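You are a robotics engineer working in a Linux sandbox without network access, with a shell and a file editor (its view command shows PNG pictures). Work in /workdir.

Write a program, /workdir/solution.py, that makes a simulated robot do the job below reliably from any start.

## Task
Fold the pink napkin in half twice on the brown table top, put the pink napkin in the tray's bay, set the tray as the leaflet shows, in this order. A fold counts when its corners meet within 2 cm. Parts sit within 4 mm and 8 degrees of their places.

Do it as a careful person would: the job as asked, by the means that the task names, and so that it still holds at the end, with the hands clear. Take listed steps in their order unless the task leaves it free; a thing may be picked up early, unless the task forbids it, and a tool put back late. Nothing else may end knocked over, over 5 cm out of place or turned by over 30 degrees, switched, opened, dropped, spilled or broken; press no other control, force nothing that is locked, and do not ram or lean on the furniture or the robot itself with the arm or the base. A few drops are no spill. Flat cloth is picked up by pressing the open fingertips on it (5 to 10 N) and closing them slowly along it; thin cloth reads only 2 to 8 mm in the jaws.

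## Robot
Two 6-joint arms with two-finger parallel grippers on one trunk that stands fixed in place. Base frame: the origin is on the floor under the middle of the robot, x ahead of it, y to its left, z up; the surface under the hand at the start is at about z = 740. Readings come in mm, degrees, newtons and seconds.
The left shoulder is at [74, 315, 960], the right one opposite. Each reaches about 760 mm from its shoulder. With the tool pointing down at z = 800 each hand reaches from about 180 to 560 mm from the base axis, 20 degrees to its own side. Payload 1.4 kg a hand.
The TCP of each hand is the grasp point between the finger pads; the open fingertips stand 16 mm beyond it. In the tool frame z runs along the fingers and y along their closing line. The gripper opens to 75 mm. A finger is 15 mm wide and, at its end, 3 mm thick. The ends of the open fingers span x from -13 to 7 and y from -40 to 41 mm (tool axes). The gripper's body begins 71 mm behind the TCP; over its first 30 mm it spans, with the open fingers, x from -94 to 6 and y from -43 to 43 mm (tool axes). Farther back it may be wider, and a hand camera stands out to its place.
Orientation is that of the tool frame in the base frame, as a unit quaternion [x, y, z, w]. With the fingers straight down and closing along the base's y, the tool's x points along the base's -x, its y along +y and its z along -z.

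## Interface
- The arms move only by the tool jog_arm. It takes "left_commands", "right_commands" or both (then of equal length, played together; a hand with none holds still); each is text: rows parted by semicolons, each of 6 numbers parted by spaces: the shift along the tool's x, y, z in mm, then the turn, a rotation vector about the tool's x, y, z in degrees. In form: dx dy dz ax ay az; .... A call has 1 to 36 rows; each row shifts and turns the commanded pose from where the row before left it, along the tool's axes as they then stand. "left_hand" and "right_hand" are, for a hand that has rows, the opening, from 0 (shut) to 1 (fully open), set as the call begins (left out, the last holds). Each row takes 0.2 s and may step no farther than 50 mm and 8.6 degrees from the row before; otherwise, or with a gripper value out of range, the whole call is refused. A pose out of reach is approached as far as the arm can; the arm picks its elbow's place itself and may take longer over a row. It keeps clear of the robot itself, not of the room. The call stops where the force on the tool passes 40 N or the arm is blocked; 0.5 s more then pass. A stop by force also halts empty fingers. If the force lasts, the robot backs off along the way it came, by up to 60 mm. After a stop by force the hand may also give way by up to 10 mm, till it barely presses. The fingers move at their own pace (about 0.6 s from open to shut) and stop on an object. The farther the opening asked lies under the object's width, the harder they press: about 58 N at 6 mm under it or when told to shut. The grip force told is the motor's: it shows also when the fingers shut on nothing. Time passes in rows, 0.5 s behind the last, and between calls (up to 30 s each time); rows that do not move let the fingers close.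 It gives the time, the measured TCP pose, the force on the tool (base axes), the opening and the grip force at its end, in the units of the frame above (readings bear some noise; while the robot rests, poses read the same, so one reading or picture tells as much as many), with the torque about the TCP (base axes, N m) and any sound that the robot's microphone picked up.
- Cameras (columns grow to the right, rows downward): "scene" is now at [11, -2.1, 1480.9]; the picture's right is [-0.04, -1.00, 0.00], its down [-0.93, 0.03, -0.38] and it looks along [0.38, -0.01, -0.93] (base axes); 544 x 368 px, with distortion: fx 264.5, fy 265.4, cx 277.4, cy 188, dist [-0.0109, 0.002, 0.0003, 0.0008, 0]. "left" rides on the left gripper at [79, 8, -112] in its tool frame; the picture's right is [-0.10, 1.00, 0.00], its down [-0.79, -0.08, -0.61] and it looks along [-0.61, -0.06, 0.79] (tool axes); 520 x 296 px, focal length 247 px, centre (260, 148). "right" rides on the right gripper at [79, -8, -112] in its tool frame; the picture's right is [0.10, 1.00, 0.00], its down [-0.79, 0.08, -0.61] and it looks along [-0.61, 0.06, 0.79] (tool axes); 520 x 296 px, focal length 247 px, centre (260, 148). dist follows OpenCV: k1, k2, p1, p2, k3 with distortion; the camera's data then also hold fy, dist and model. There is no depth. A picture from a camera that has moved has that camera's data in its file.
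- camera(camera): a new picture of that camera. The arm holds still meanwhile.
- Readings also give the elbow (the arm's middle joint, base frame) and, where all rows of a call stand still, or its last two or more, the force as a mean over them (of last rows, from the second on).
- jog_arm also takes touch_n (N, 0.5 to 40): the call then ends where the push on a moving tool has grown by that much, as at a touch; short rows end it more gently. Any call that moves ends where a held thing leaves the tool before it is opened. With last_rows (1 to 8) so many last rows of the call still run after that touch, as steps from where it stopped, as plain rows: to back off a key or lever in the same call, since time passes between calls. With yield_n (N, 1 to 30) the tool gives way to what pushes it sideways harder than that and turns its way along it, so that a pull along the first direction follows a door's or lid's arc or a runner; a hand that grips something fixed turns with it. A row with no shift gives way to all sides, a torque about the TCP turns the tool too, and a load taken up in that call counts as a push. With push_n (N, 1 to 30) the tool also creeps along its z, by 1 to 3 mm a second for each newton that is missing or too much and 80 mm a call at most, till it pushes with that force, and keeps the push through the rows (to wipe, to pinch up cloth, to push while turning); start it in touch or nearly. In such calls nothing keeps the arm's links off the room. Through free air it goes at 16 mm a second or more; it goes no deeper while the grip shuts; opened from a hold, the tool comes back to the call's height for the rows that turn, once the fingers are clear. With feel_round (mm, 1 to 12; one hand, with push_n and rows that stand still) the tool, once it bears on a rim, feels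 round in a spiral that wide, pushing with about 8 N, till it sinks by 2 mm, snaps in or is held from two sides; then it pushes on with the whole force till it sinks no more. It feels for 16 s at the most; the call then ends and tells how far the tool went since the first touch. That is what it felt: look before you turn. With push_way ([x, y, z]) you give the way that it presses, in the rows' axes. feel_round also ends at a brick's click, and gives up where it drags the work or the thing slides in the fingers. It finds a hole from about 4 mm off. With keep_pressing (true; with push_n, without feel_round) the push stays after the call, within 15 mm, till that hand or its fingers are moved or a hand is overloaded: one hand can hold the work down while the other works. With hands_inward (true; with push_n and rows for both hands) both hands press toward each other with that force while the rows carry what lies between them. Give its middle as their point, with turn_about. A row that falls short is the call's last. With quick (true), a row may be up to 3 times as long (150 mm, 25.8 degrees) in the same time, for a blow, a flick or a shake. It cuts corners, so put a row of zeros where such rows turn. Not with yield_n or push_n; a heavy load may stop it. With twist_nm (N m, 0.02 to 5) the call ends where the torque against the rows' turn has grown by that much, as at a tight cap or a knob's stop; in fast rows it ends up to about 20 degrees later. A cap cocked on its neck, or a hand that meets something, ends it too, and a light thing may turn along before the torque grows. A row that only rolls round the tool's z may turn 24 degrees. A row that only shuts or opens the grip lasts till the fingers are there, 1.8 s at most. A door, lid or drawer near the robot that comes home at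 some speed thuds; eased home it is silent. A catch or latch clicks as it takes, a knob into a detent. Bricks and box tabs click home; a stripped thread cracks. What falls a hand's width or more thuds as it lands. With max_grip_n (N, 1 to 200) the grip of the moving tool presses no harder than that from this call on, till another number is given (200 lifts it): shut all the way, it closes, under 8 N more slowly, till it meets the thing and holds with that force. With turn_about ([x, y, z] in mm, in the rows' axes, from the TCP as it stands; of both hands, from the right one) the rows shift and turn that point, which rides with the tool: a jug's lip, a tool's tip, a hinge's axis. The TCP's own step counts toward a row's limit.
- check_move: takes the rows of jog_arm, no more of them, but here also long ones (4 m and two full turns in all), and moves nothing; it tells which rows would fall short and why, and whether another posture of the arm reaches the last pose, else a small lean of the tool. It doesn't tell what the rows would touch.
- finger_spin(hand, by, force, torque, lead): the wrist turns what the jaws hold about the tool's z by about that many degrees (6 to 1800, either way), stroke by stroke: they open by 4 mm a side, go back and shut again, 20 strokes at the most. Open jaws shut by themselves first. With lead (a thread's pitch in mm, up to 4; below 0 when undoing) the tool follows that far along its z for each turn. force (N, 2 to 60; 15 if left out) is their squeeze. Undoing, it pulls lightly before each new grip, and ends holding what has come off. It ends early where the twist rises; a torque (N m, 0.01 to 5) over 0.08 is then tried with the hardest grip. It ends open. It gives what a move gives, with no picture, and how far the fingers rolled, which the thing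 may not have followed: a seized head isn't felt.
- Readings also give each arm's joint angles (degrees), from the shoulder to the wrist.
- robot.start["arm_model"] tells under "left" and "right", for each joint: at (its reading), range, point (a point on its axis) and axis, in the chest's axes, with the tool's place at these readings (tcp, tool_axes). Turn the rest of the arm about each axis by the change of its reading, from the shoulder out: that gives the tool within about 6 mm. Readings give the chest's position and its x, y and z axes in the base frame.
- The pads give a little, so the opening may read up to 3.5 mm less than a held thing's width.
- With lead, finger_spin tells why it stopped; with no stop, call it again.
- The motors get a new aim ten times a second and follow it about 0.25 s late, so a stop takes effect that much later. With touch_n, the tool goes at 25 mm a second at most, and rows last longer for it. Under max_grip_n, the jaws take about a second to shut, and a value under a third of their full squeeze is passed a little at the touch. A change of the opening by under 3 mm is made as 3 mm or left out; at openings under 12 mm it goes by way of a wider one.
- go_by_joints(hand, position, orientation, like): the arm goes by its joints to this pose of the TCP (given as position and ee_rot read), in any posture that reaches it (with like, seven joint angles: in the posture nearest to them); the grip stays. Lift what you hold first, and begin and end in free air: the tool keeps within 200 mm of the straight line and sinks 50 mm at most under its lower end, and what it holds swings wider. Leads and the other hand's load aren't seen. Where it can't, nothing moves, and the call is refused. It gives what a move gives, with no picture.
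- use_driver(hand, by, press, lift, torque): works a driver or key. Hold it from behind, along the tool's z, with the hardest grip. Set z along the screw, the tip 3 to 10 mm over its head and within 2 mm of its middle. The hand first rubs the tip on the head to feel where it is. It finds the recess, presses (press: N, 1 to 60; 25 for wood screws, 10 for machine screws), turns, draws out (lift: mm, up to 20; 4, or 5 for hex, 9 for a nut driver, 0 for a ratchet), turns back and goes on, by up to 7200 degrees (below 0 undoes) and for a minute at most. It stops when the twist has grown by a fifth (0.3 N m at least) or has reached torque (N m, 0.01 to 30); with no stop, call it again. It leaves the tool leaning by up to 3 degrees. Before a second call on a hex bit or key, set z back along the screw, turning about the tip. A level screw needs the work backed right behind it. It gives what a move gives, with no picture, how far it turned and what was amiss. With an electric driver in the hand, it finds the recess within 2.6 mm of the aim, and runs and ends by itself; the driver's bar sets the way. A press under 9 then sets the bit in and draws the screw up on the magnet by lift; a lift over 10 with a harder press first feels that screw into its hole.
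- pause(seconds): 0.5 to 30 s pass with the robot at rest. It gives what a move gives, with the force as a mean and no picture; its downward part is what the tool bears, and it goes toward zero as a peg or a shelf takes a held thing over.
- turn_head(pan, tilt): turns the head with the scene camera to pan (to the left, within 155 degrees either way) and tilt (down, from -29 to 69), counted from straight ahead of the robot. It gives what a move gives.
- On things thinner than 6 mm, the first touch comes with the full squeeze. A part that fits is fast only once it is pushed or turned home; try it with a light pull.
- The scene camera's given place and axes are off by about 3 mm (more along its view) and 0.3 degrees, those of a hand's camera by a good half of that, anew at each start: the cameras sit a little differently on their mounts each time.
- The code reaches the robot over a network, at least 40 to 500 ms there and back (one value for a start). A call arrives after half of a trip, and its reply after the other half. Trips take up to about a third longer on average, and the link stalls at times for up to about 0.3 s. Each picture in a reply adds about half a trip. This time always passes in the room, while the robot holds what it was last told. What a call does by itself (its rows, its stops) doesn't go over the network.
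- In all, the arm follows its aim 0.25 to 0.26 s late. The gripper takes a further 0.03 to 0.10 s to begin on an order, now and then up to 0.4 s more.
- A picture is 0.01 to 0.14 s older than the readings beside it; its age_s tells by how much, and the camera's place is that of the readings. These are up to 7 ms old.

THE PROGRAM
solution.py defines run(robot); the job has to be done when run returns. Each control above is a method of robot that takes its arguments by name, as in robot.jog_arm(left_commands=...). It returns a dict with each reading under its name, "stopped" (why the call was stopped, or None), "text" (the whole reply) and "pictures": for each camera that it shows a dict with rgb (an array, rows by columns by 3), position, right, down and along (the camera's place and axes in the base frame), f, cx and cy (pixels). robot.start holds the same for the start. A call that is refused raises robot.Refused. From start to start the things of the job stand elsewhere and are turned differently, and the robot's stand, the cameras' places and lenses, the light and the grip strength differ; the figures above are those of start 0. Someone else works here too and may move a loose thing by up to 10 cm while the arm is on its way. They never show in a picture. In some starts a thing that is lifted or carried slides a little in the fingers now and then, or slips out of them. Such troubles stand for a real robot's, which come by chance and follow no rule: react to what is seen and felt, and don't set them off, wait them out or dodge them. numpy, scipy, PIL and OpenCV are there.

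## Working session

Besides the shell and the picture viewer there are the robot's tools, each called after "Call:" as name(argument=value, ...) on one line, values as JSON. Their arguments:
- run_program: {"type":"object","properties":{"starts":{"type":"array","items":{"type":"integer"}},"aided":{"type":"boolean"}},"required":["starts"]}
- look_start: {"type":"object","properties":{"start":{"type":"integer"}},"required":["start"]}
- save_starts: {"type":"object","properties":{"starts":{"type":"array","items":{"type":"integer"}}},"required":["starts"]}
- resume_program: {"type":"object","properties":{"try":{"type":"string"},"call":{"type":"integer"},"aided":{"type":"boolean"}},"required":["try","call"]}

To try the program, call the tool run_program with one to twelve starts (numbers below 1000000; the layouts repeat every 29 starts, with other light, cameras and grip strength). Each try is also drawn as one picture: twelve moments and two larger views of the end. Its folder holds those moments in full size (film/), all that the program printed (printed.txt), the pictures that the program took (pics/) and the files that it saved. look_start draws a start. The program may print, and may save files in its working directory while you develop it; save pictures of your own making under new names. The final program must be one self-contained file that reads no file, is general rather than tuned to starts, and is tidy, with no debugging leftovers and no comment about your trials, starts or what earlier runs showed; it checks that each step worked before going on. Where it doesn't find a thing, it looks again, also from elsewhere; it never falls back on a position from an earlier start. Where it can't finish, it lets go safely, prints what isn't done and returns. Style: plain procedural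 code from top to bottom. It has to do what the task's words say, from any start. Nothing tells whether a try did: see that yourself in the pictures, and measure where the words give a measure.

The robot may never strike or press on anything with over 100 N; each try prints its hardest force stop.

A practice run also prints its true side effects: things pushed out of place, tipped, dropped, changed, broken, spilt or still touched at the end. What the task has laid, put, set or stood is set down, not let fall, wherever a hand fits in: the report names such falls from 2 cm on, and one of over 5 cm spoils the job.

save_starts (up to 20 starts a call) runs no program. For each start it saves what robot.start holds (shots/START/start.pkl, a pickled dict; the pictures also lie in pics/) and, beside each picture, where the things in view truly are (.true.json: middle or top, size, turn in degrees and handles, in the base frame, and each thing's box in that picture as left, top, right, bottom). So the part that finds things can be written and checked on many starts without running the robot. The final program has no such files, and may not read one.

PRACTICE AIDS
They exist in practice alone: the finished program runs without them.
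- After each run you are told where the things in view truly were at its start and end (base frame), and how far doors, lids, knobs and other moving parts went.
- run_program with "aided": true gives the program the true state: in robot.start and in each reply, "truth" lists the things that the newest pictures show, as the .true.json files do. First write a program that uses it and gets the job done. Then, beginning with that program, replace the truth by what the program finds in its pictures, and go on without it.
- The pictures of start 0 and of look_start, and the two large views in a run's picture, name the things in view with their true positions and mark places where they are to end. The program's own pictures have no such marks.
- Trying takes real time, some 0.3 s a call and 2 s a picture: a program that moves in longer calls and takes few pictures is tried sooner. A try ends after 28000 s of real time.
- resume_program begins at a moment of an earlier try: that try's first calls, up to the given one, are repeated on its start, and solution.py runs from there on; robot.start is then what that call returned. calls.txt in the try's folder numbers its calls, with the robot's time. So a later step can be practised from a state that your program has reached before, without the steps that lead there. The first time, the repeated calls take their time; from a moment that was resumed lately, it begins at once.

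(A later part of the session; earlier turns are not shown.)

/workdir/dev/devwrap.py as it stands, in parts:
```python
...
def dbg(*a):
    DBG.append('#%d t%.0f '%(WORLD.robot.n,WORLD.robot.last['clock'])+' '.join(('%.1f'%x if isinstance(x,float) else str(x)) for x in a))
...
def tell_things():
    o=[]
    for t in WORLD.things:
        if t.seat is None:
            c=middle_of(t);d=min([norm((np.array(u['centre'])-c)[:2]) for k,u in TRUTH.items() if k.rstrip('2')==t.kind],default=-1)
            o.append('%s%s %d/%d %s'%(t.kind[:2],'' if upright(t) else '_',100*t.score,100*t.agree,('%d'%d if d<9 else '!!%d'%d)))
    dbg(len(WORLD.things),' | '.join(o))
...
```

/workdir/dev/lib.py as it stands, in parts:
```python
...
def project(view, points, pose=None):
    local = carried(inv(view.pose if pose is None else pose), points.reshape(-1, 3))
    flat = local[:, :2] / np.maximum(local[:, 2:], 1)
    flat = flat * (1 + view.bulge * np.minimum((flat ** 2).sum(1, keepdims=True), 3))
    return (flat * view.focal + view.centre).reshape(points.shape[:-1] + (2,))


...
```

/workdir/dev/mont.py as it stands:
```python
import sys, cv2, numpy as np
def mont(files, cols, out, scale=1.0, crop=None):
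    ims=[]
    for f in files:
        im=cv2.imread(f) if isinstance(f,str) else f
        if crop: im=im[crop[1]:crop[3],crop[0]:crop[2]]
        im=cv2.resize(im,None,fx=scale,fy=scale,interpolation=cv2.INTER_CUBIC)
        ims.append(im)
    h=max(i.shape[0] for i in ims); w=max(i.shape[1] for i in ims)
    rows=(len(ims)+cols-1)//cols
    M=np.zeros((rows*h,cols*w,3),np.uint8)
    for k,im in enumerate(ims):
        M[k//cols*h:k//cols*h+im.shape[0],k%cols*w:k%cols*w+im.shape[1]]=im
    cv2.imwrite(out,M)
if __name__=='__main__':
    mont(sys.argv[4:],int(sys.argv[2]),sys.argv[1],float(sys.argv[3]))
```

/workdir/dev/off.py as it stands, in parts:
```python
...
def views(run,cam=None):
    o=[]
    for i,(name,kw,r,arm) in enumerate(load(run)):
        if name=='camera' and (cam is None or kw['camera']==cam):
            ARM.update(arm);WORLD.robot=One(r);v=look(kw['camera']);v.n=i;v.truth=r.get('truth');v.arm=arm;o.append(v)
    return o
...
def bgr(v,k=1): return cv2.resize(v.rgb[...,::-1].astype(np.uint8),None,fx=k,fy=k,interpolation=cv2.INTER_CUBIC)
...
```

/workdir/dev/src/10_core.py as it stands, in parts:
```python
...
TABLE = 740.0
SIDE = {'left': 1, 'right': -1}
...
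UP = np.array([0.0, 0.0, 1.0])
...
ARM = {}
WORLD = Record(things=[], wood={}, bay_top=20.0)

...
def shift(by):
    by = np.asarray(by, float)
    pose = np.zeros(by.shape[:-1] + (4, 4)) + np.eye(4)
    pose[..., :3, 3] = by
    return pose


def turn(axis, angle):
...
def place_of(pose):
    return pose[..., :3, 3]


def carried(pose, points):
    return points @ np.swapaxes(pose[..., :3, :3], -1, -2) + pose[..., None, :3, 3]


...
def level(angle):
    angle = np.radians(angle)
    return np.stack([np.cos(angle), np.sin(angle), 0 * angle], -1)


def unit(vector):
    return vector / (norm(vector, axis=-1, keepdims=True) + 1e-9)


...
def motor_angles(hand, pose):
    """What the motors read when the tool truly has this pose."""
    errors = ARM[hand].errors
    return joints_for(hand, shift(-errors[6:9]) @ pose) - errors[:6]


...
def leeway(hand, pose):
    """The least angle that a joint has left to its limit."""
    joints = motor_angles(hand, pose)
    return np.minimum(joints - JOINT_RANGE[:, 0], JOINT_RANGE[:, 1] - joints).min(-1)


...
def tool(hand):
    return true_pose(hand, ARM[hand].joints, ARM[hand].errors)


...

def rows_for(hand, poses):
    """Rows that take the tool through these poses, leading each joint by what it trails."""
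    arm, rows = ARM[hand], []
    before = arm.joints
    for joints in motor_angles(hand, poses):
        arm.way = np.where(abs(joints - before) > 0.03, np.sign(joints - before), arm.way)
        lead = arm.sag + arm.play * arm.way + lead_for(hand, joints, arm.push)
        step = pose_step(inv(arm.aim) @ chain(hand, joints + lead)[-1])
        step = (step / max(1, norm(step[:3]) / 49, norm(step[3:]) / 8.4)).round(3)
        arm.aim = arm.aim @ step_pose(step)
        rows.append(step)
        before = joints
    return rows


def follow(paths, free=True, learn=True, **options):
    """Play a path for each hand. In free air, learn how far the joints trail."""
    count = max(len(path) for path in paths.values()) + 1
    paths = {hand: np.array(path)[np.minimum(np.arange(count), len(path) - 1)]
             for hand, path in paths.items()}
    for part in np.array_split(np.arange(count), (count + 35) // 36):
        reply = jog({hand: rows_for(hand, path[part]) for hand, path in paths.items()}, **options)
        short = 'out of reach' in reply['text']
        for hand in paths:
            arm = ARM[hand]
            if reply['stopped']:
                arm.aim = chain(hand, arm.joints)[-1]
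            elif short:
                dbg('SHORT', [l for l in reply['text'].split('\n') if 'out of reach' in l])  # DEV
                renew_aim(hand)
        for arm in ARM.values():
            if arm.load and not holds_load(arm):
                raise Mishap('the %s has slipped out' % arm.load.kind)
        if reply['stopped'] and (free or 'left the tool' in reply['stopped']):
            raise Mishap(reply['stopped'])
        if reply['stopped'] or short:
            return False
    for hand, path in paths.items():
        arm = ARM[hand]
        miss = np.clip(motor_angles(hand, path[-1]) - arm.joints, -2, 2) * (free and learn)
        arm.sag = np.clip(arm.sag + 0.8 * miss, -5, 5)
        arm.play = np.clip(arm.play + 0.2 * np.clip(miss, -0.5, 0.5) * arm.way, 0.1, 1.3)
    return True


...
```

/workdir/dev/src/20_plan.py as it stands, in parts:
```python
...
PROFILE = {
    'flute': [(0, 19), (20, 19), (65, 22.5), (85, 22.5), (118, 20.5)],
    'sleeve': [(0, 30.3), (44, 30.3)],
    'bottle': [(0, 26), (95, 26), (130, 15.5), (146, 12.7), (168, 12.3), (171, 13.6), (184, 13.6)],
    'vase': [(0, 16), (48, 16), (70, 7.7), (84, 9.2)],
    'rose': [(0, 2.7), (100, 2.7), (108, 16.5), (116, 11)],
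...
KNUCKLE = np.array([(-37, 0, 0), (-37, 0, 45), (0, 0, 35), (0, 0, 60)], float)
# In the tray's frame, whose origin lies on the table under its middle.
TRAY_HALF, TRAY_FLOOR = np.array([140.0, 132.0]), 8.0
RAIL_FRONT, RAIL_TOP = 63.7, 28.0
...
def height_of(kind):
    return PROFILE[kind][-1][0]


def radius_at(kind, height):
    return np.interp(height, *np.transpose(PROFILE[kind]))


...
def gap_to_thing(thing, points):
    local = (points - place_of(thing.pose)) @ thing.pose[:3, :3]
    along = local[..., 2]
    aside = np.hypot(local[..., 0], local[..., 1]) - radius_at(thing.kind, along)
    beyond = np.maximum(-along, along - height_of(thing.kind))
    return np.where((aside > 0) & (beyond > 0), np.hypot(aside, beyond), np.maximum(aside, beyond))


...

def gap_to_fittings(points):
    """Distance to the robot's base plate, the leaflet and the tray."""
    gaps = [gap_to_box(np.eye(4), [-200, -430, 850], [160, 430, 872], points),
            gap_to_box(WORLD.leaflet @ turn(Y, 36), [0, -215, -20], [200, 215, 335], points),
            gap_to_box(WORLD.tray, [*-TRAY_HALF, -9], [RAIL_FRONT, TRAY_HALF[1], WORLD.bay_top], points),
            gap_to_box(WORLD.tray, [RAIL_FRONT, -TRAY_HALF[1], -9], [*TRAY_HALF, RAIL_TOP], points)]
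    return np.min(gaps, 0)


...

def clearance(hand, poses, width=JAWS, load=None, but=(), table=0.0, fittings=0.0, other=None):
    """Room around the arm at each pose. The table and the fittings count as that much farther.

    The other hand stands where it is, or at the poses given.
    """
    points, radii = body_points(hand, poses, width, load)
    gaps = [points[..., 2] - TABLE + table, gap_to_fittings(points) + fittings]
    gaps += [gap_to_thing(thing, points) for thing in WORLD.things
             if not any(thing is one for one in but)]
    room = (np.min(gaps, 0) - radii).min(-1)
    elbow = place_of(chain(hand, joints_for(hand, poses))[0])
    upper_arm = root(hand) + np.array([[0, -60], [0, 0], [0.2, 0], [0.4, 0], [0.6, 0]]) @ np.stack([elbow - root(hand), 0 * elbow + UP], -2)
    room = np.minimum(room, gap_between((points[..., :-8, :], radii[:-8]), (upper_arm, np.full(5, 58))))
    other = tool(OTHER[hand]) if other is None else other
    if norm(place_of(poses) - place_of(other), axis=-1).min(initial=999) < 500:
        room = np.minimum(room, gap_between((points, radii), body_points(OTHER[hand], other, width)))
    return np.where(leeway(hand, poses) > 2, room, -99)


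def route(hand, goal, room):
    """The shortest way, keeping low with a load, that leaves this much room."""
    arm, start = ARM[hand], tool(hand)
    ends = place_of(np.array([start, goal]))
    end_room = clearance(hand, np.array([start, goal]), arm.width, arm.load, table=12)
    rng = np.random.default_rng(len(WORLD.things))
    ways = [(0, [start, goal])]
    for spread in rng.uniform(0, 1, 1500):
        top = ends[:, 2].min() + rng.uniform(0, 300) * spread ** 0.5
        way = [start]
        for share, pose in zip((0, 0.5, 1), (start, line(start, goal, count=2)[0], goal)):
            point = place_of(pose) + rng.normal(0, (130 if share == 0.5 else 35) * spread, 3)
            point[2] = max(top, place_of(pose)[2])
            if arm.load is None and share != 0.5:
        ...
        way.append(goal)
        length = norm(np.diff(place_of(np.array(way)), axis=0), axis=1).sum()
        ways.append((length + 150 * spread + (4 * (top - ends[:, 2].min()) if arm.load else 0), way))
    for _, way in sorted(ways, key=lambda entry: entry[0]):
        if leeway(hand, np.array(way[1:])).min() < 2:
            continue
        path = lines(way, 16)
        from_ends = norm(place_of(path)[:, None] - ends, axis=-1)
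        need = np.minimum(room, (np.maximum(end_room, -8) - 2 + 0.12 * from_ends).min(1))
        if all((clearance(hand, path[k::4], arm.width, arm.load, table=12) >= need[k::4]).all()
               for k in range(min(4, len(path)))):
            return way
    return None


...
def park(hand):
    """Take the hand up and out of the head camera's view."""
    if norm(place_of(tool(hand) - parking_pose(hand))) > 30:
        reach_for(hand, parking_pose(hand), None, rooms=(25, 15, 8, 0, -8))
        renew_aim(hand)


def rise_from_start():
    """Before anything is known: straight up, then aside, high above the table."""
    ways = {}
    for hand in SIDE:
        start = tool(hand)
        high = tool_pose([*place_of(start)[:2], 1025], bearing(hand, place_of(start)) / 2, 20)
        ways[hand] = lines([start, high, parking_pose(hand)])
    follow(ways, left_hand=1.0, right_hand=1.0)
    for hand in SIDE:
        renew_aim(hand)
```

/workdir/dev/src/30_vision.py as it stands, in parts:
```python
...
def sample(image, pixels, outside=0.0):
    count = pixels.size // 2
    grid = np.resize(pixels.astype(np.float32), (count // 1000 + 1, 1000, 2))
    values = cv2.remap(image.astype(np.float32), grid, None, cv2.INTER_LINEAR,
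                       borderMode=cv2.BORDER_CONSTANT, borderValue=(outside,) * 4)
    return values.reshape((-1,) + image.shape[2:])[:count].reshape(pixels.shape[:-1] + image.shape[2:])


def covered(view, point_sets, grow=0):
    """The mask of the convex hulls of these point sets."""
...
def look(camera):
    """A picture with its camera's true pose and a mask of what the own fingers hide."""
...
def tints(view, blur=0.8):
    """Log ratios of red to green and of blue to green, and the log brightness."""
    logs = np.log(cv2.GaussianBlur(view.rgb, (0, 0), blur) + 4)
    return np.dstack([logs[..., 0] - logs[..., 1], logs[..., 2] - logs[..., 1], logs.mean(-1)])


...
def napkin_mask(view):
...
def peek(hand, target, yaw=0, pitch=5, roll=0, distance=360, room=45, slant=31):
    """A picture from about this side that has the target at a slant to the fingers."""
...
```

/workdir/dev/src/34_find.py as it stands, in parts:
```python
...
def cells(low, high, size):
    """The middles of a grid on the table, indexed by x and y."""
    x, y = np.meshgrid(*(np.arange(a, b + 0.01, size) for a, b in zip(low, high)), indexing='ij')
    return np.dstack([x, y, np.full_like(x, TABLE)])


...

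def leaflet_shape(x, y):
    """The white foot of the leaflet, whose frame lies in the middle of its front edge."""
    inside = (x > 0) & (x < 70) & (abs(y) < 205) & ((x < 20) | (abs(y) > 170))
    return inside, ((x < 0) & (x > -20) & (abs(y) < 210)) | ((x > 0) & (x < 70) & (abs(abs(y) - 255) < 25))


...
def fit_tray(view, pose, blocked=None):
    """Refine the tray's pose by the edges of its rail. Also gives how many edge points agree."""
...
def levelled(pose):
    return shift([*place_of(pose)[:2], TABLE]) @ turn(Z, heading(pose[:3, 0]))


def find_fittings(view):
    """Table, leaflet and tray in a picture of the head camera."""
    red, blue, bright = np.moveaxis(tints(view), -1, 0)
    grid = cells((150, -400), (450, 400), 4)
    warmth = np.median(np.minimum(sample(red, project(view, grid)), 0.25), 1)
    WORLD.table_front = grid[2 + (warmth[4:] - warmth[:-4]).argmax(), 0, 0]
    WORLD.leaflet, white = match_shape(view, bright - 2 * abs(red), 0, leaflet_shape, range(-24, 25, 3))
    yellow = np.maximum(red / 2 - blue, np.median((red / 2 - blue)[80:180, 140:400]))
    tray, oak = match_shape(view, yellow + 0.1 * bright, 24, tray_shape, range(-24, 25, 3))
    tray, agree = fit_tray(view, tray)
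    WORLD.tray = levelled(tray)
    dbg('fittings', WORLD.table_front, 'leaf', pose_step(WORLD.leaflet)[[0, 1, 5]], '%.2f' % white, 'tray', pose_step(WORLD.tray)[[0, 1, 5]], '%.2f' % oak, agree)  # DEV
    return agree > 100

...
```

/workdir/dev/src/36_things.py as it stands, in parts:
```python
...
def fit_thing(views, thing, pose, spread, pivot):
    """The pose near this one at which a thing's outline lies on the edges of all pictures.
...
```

```bash
cd /workdir/runs; for r in 063* 065*; do grep -E "plan (left|right)|  load|confirm" $r/dbg.txt | awk '/plan/{k=substr($4,1,1) substr($5,1,2)} /load/{print k, $4} /confirm/{print "c" k,$4}'; done | sort | awk '{a[$1]=a[$1] " " int($2*100)} END{for(k in a){n=split(a[k],v," "); print k, n, v[1], v[2], v[int(n/10)+1], v[int(n/2)+1], v[n]}}' | sort; for r in 063* 065*; do grep -E "plan (left|right)|hole|holder|watch" $r/dbg.txt | awk '/plan/{k=substr($4,1,1) substr($5,1,2)} / hole /{print "h" k, $4} /holder/{print "H" k $4,$5} /watch/{print "w" k,$4}'; done | sort | awk '{a[$1]=a[$1] " " int($2*100)} END{for(k in a){n=split(a[k],v," "); print k, n, v[1], v[2], v[int(n/10)+1], v[int(n/2)+1], v[n]}}' | sort
```

```text
clbo 6 50 52 50 55 64
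clfl 8 59 74 59 81 89
clro 5 68 73 68 73 85
clsl 7 39 68 39 72 81
clva 7 57 80 57 82 92
crbo 6 47 49 47 56 61
crfl 10 53 55 55 72 75
crro 3 61 65 61 65 66
crsl 7 72 74 72 75 78
crva 7 61 69 61 72 82
lbo 6 59 62 59 63 70
lfl 8 43 63 43 68 76
lro 4 56 68 56 75 95
lsl 7 68 68 68 72 80
lva 7 74 75 74 81 91
rbo 20 20 24 45 63 81
rfl 94 10 12 23 87 97
rro 4 75 77 75 81 87
rsl 39 61 71 72 79 88
rva 37 40 47 48 60 93
Hrboleft 10 7 10 10 19 91
Hrboright 3 0 0 0 0 0
hrfl 24 0 0 1 40 53
hrsl 24 37 38 41 47 54
hrva 18 54 55 55 56 80
wrbo 10 82 82 82 85 98
```

```bash
cd /workdir/dev; cat > t13.py <<'E'
from off import *
import glob
ims=[]
for run in '055_start7 060_start18 061_start20 063_start2 063_start20 063_start21 064_start21 065_start22'.split():
    got={}
    for v in views(run):
        for t in v.truth or []:
            k=t['name'].split()[-1]
            if k in('flute','bottle','vase','sleeve') and t['tilt']>50:
                c=np.array(t['centre']);px=project(v,c[None])[0]
                if 20<px[0]<500 and 20<px[1]<280 and (k,v.camera=='scene') not in got:
                    got[k,v.camera=='scene']=1
                    kk=3 if v.camera=='scene' else 1.2
                    im=cv2.getRectSubPix(bgr(v,kk),(260,260),tuple((px*kk).astype(float)));cv2.putText(im,'%s %d %s'%(run[1:3]+run[9:],v.n,k),(2,14),0,.5,(0,255,255));ims.append(im);print(run,v.n,v.camera,k,c,t['tilt'],t['yaw'])
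ims+=[0*ims[0]]*(-len(ims)%6)
cv2.imwrite('m.png',np.vstack([np.hstack(ims[i:i+6]) for i in range(0,len(ims),6)]))
E
python3 t13.py
```

```text
055_start7 60 scene flute [307. 341. 762.] 87 -121.0
061_start20 238 right bottle [ 665. -125.  766.] 90 141.0
061_start20 240 scene bottle [ 665. -125.  766.] 90 141.0
063_start2 306 scene bottle [ 467. -425.  774.] 89 11.0
063_start2 312 left bottle [ 467. -425.  774.] 89 11.0
063_start2 674 right flute [ 551. -475.  817.] 53 37.0
063_start2 681 scene flute [ 554. -486.  790.] 87 20.0
063_start20 225 scene vase [ 526. -374.  783.] 92 151.0
063_start20 231 left vase [ 526. -374.  783.] 92 151.0
063_start21 217 right vase [ 603. -387.  784.] 82 -162.0
063_start21 220 scene vase [ 603. -387.  784.] 82 -162.0
064_start21 418 scene bottle [ 510. -299.  792.] 78 -34.0
064_start21 430 left bottle [ 510. -299.  792.] 78 -34.0
```

View /workdir/dev/m.png

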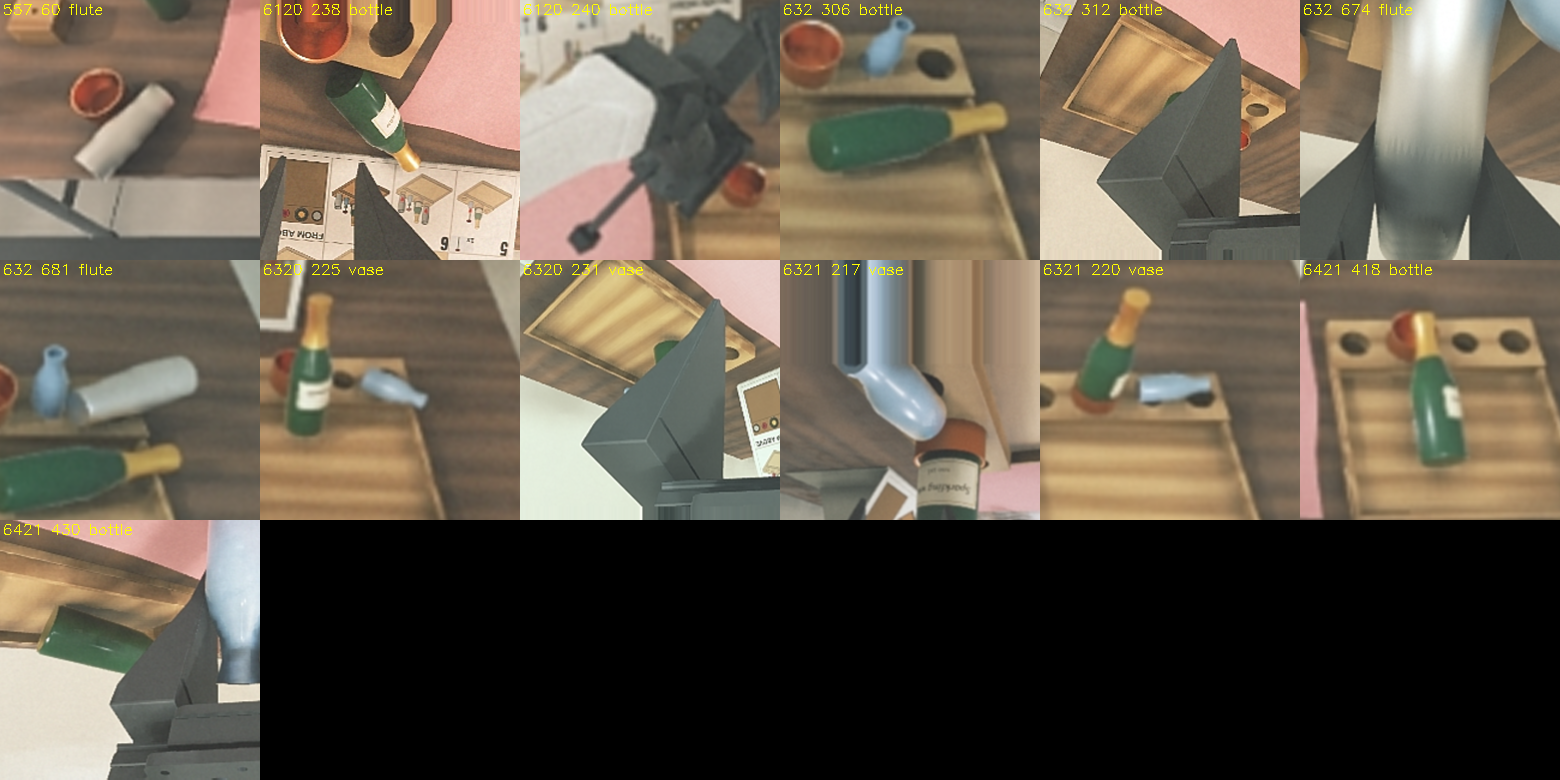

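```bash
cd /workdir/dev; cp -r src src_065; python3 - <<'E'
import re
def sub(f,a,b,n=1):
    s=open(f).read();assert a in s,(f,a);open(f,'w').write(s.replace(a,b) if n==0 else s.replace(a,b,n))
f='src/10_core.py'
sub(f,"WORLD = Record(things=[], wood={}, bay_top=20.0)","WORLD = Record(things=[], wood={}, bay_top=20.0, surveyed=False)")
sub(f,'''def rows_for(hand, poses):
    """Rows that take the tool through these poses, leading each joint by what it trails."""
    arm, rows = ARM[hand], []
    before = arm.joints
''','''def rows_for(hand, poses, before):
    """Rows that take the tool on from a pose through others, leading each joint by what it trails."""
    arm, rows = ARM[hand], []
    before = arm.joints if before is None else motor_angles(hand, before)
''')
sub(f,"def follow(paths, free=True, learn=True, **options):","def follow(paths, free=True, before=None, **options):")
sub(f,"rows_for(hand, path[part])","rows_for(hand, path[part], before)")
sub(f,"* (free and learn)","* free")
f='src/20_plan.py'
sub(f,"TRAY_HALF, TRAY_FLOOR","TRAY_HALF, TRAY_FLOOR")
sub(f,"# In the tray's frame,","TABLE_HALF = np.array([370.0, 640.0])\n# In the tray's frame,")
sub(f,'''def gap_to_fittings(points):''','''def gap_to_edge(points):
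    """How far points lie within the table's top."""
    return (TABLE_HALF - abs(points[..., :2] - WORLD.table[:2])).min(-1)


def ground_at(points):
    """How high over the table a thing rests at these points."""
    local = carried(inv(WORLD.tray), points)
    on_tray = (abs(local[..., :2]) < TRAY_HALF).all(-1)
    return on_tray * np.where(local[..., 0] > RAIL_FRONT, RAIL_TOP, WORLD.bay_top / 2)


def gap_to_fittings(points):''')
sub(f,"fittings=0.0, other=None):","fittings=0.0, other=None, slack=2):")
sub(f,"return np.where(leeway(hand, poses) > 2, room, -99)","return np.where(leeway(hand, poses) > slack, room, -99)")
sub(f,"    end_room = clearance(hand, np.array([start, goal]), arm.width, arm.load, table=12)\n",
"    end_room = clearance(hand, np.array([start, goal]), arm.width, arm.load, table=12, slack=-99)\n    end_room = np.maximum(end_room, [-40, -8]) - 2\n")
sub(f,"        need = np.minimum(room, (np.maximum(end_room, -8) - 2 + 0.12 * from_ends).min(1))\n",
"        need = end_room + 0.12 * from_ends + np.clip(-10 - end_room, 0, 0.4 * from_ends)\n        need = np.minimum(room, need.min(1))\n")
f='src/30_vision.py'
sub(f,'''    grid = cells((150, -400), (450, 400), 4)
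    warmth = np.median(np.minimum(sample(red, project(view, grid)), 0.25), 1)
    WORLD.table_front = grid[2 + (warmth[4:] - warmth[:-4]).argmax(), 0, 0]
''','''    WORLD.table = find_table(view, np.clip(red, 0.05, 0.25) - 0.1 * np.clip(bright, 4.2, 5.2))
''')
sub(f,'''def leaflet_shape(x, y):''','''def find_table(view, warmth):
    """The middle of the table's top. Its front face shows as well, which adds a little to it."""
    grid = cells((40, -1000), (1240, 1000), 4)
    beyond = (abs(cells(-TABLE_HALF - 20, TABLE_HALF + 20, 4)[..., :2]) - TABLE_HALF).max(-1)
    inside, outside = (beyond < 0) & (beyond > -24), beyond > 0
    photo = sample(warmth, project(view, grid), float(np.median(warmth)))
    score = cv2.filter2D(photo, -1, inside / inside.sum() - outside / outside.sum(),
                         borderType=cv2.BORDER_REPLICATE)
    return grid.reshape(-1, 3)[score.argmax()] + [6, 0, 0]


def leaflet_shape(x, y):''')
sub(f,"dbg('fittings', WORLD.table_front,","dbg('fittings', WORLD.table,")
s=open(f).read().rstrip('\n')+'\n\n\n'+open('src/34_find.py').read().strip('\n')+'\n';open(f,'w').write(s)
s=open('src/36_things.py').read();open('src/36_things.py','w').write('\n\n'+s.lstrip('\n'))
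E
rm src/34_find.py
cat > src/38_survey.py <<'E'


# ---------------------------------------------------------------- finding the things

# Coloured bands of the things: the tints against the table's, and from what height to what height.
BANDS = {'bottle': [((-0.44, -0.04, -0.38), 50, 122), ((0.11, -0.3, 0.0), 138, 182)],
         'sleeve': [((0.33, -0.04, -0.3), 30, 44)],
         'vase': [((-0.29, 0.22, 0.15), 12, 78)],
         'block': [((0.04, -0.18, 0.25), 25, 43)],
         'flute': [((-0.21, 0.16, -0.55), 118, 118)],
         'rose': [((0.55, 0.2, -0.15), 106, 110), ((-0.3, -0.03, -0.15), 4, 90)]}
LYING_BANDS = {**BANDS, 'sleeve': [((0.25, -0.04, 0.0), 8, 40)],
               'flute': [((-0.22, 0.17, 0.45), 12, 106)] + BANDS['flute']}
KINDS = ('bottle', 'sleeve', 'vase', 'block', 'flute', 'flute', 'rose')


def table_cells(size):
    return cells(WORLD.table[:2] - TABLE_HALF + 12, WORLD.table[:2] + TABLE_HALF - 12, size).reshape(-1, 3)


def likeness(view, colour):
    """How much each pixel has this colour, from 0 for the table's own colour to 1."""
    if not hasattr(view, 'tints'):
        spots = table_cells(12)
        pixels = project(view, spots[gap_to_fittings(spots + 5 * UP) > 10])[None]
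        bare = sample(view.hidden | napkin_mask(view), pixels, 1.0)[0] == 0
        view.tints = tints(view)
        if bare.sum() > 12:
            WORLD.wood[view.camera] = np.median(sample(view.tints, pixels)[0][bare], 0)
        view.tints -= WORLD.wood.get(view.camera, WORLD.wood['scene'])
    weights = np.array([1, 1, 0.3])
    return np.clip(1.2 - 1.3 * norm((view.tints - colour) * weights, axis=-1) / norm(colour * weights), 0, 1)


def colour_scores(views, kind, poses):
    """How well the pictures show a thing's colours at each pose, and other colours beside it."""
    axes, total = poses[:, None, :3, 2], 0
    bands = (BANDS if poses[0, 2, 2] > 0.8 else LYING_BANDS)[kind]
    for colour, low, high in bands:
        z = np.linspace(low, high, int((high - low) / 16) + 1 + (high > low))[:, None]
        middles, radius, found, seen = place_of(poses)[:, None] + z * axes, radius_at(kind, z), 0, 0
        for view in views:
            side = unit(np.cross(axes, place_of(view.pose) - middles))
            ways = np.array([0 * side, side, -side, np.cross(side, axes), np.cross(axes, side)])
            inside = project(view, middles + 0.55 * radius * ways)
            beside = project(view, middles + (radius + 7) * ways[1:3])
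            image = likeness(view, colour) * ~view.hidden
            weight = 1 - sample(view.hidden, inside, 1.0).mean(0)
            found += (sample(image, inside).mean(0) - 0.8 * weight * sample(image, beside).mean(0)).mean(1)
            seen += weight.mean(1)
        total += found / (seen + 0.3)
    return total / len(bands)


def lying_pose(kind, point, yaw, along=0.5):
    """A thing on its side with its top toward a heading and this share of its length over a point."""
    slope = 7.0 if kind == 'rose' else 0.0
    rest = 9.5 if kind == 'rose' else max(radius for _, radius in PROFILE[kind])
    middle = point + (0.5 - along) * height_of(kind) * level(yaw) + rest * UP
    return shift(middle) @ turn(Z, yaw) @ turn(Y, 90 - slope) @ shift([0, 0, -height_of(kind) / 2])


def lying_candidates(views, kind, spots):
    """Poses on the side that have the first coloured band where that colour shows most."""
    colour, low, high = LYING_BANDS[kind][0]
    along = (low + high) / 2 / height_of(kind)
    lifted = spots + radius_at(kind, (low + high) / 2) * UP
    shown = sum(sample(likeness(view, colour) * ~view.hidden, project(view, lifted)) for view in views)
    spots = spots[np.argsort(-shown)[:250]]
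    return np.concatenate([lying_pose(kind, spots, yaw, along) for yaw in np.arange(0.0, 360, 6)])


def surface_points(thing):
    heights = np.linspace(0, height_of(thing.kind), int(height_of(thing.kind) / 12) + 2)[:, None, None]
    return carried(thing.pose, radius_at(thing.kind, heights) * level(np.arange(0, 360, 30)) + heights * UP)


def hide(view, things):
    """The view with these things masked."""
    slices = [rings[k:k + 2].reshape(-1, 3) for rings in map(surface_points, things) for k in range(len(rings) - 1)]
    return Record(**{**vars(view), 'hidden': view.hidden | covered(view, slices, 1)})


def middle_of(thing):
    return place_of(thing.pose @ shift([0, 0, height_of(thing.kind) / 2]))


def upright(thing):
    return thing.pose[2, 2] > 0.8


def loose_things():
    return [thing for thing in WORLD.things if thing.seat is None]


def forget(thing):
    WORLD.things = [other for other in WORLD.things if other is not thing]


def refit(views, thing, off=7):
    """Fit a thing that rests on the table or, less evenly, on the tray. Gives how well its outline agrees."""
    rough = ground_at(surface_points(thing)).any()
    spread = [off, off, 2 + 4 * rough, 0.5 + 4 * rough, 0.5 + 4 * rough, 0.5 if upright(thing) else 5]
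    pose, agree = fit_thing(views, thing, thing.pose, spread, shift(middle_of(thing)))
    if agree > 0.3:
        thing.pose = pose
    return agree


def search(views, kind, spots):
    """The thing that the pictures show best. One that has been upset may lie on its side."""
    choices = [] if kind == 'rose' else [shift(spots)]
    if kind == 'rose' or (WORLD.surveyed and kind != 'block'):
        choices.append(lying_candidates(views, kind, spots))
    found = []
    for poses in choices:
        scores = colour_scores(views, kind, poses)
        thing = Record(kind=kind, pose=poses[scores.argmax()], score=scores.max(), seat=None, agree=0, shown=0)
        if kind != 'block':
            thing.agree = np.nan_to_num(refit(views, thing))
        found.append(thing)
    return max(found, key=lambda thing: thing.score + thing.agree)


def find_things(views, known):
    """Add what is missing to the things known, the clearest first. Gives whether all were seen."""
    WORLD.things, kinds, views = list(known), list(KINDS), [hide(view, known) for view in views]
    for thing in known:
        kinds.remove(thing.kind)
    for kind in kinds:
        spots = table_cells(4)
        if WORLD.surveyed and kind != 'block':
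            spots += ground_at(spots)[:, None] * UP
        above = spots + (20 if WORLD.surveyed else 10) * UP
        gaps = [gap_to_fittings(above)] + [gap_to_thing(thing, above) for thing in WORLD.things]
        thing = search(views, kind, spots[np.min(gaps, 0) > (-4 if kind == 'rose' else 4)])
        if thing.score > (0.4 if upright(thing) else 0.2):
            WORLD.things.append(thing)
            views = [hide(view, [thing]) for view in views]
    return len(WORLD.things) == len(KINDS)


def showing(view, thing):
    """How well a picture shows a thing at or just beside its place."""
    beside = cells((-8, -8), (8, 8), 4).reshape(-1, 3) - TABLE * UP
    return colour_scores([view], thing.kind, shift(beside) @ thing.pose).max()


def find_tray_again(scene):
    tray, agree = fit_tray(scene, WORLD.tray, hide(scene, WORLD.things).hidden)
    if agree > 70:
        WORLD.tray = levelled(tray)
    else:
        find_fittings(scene)
    for thing in WORLD.things:
        if thing.seat is not None:
            thing.pose = WORLD.tray @ thing.seat


def tours(known):
    """Lists of (target, yaw, pitch) for closer looks: at what has been found anew, then all over."""
    if known and len(WORLD.things) == len(KINDS):
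        yield [(middle_of(thing), yaw, pitch) for thing in WORLD.things[len(known):]
               for yaw, pitch in ((0, -10), (50, 25), (-50, 25))]
    for stops in (((-250, 355, 0, -10), (0, 335, 0, 0), (-170, 5, 0, 0)),
                  ((-130, 315, 50, 20), (-130, 235, -50, 20)),
                  ((-100, -250, 0, 10), (-100, -350, 45, 25))):
        yield [(WORLD.table + [x, y, 30], yaw, pitch) for x, y, yaw, pitch in stops]


def survey(anew=False):
    """Look whether all stands where it was, and find what does not from several sides."""
    park_both()
    scene = look('scene')
    find_tray_again(scene)
    known = [thing for thing in WORLD.things
             if thing.seat is not None or (not anew and showing(scene, thing) > 0.5 * thing.shown - 0.05)]
    if len(known) < len(KINDS):
        dbg('survey lost', *['%s %.2f/%.2f' % (t.kind[:2], showing(scene, t), t.shown) for t in WORLD.things if known and not any(t is k for k in known)])  # DEV
        views = [scene]
        find_things(views, known)
        for tour in tours(known):
            for target, yaw, pitch in tour:
                hand = 'left' if target[1] > WORLD.table[1] - 150 else 'right'
                views += filter(None, [peek(hand, target, yaw, pitch, distance=400, slant=24)])
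            park_both()
            if find_things(views, known):
                break
        tell_things()  # DEV
    WORLD.surveyed = True
    for thing in WORLD.things:
        thing.shown = showing(scene, thing)
E
cat >> src/20_plan.py <<'E'
E
python3 - <<'E'
f='/workdir/dev/src/20_plan.py'
s=open(f).read()
s=s.replace('''def rise_from_start():''','''def park_both():
    for hand in sorted(SIDE, key=lambda hand: -tool(hand)[2, 3]):
        park(hand)


def rise_from_start():''')
open(f,'w').write(s)
E
```

```text
Traceback (most recent call last):
  File "<stdin>", line 41, in <module>
  File "<stdin>", line 3, in sub
AssertionError: ('src/30_vision.py', '    grid = cells((150, -400), (450, 400), 4)\n    warmth = np.median(np.minimum(sample(red, project(view, grid)), 0.25), 1)\n    WORLD.table_front = grid[2 + (warmth[4:] - warmth[:-4]).argmax(), 0, 0]\n')
```

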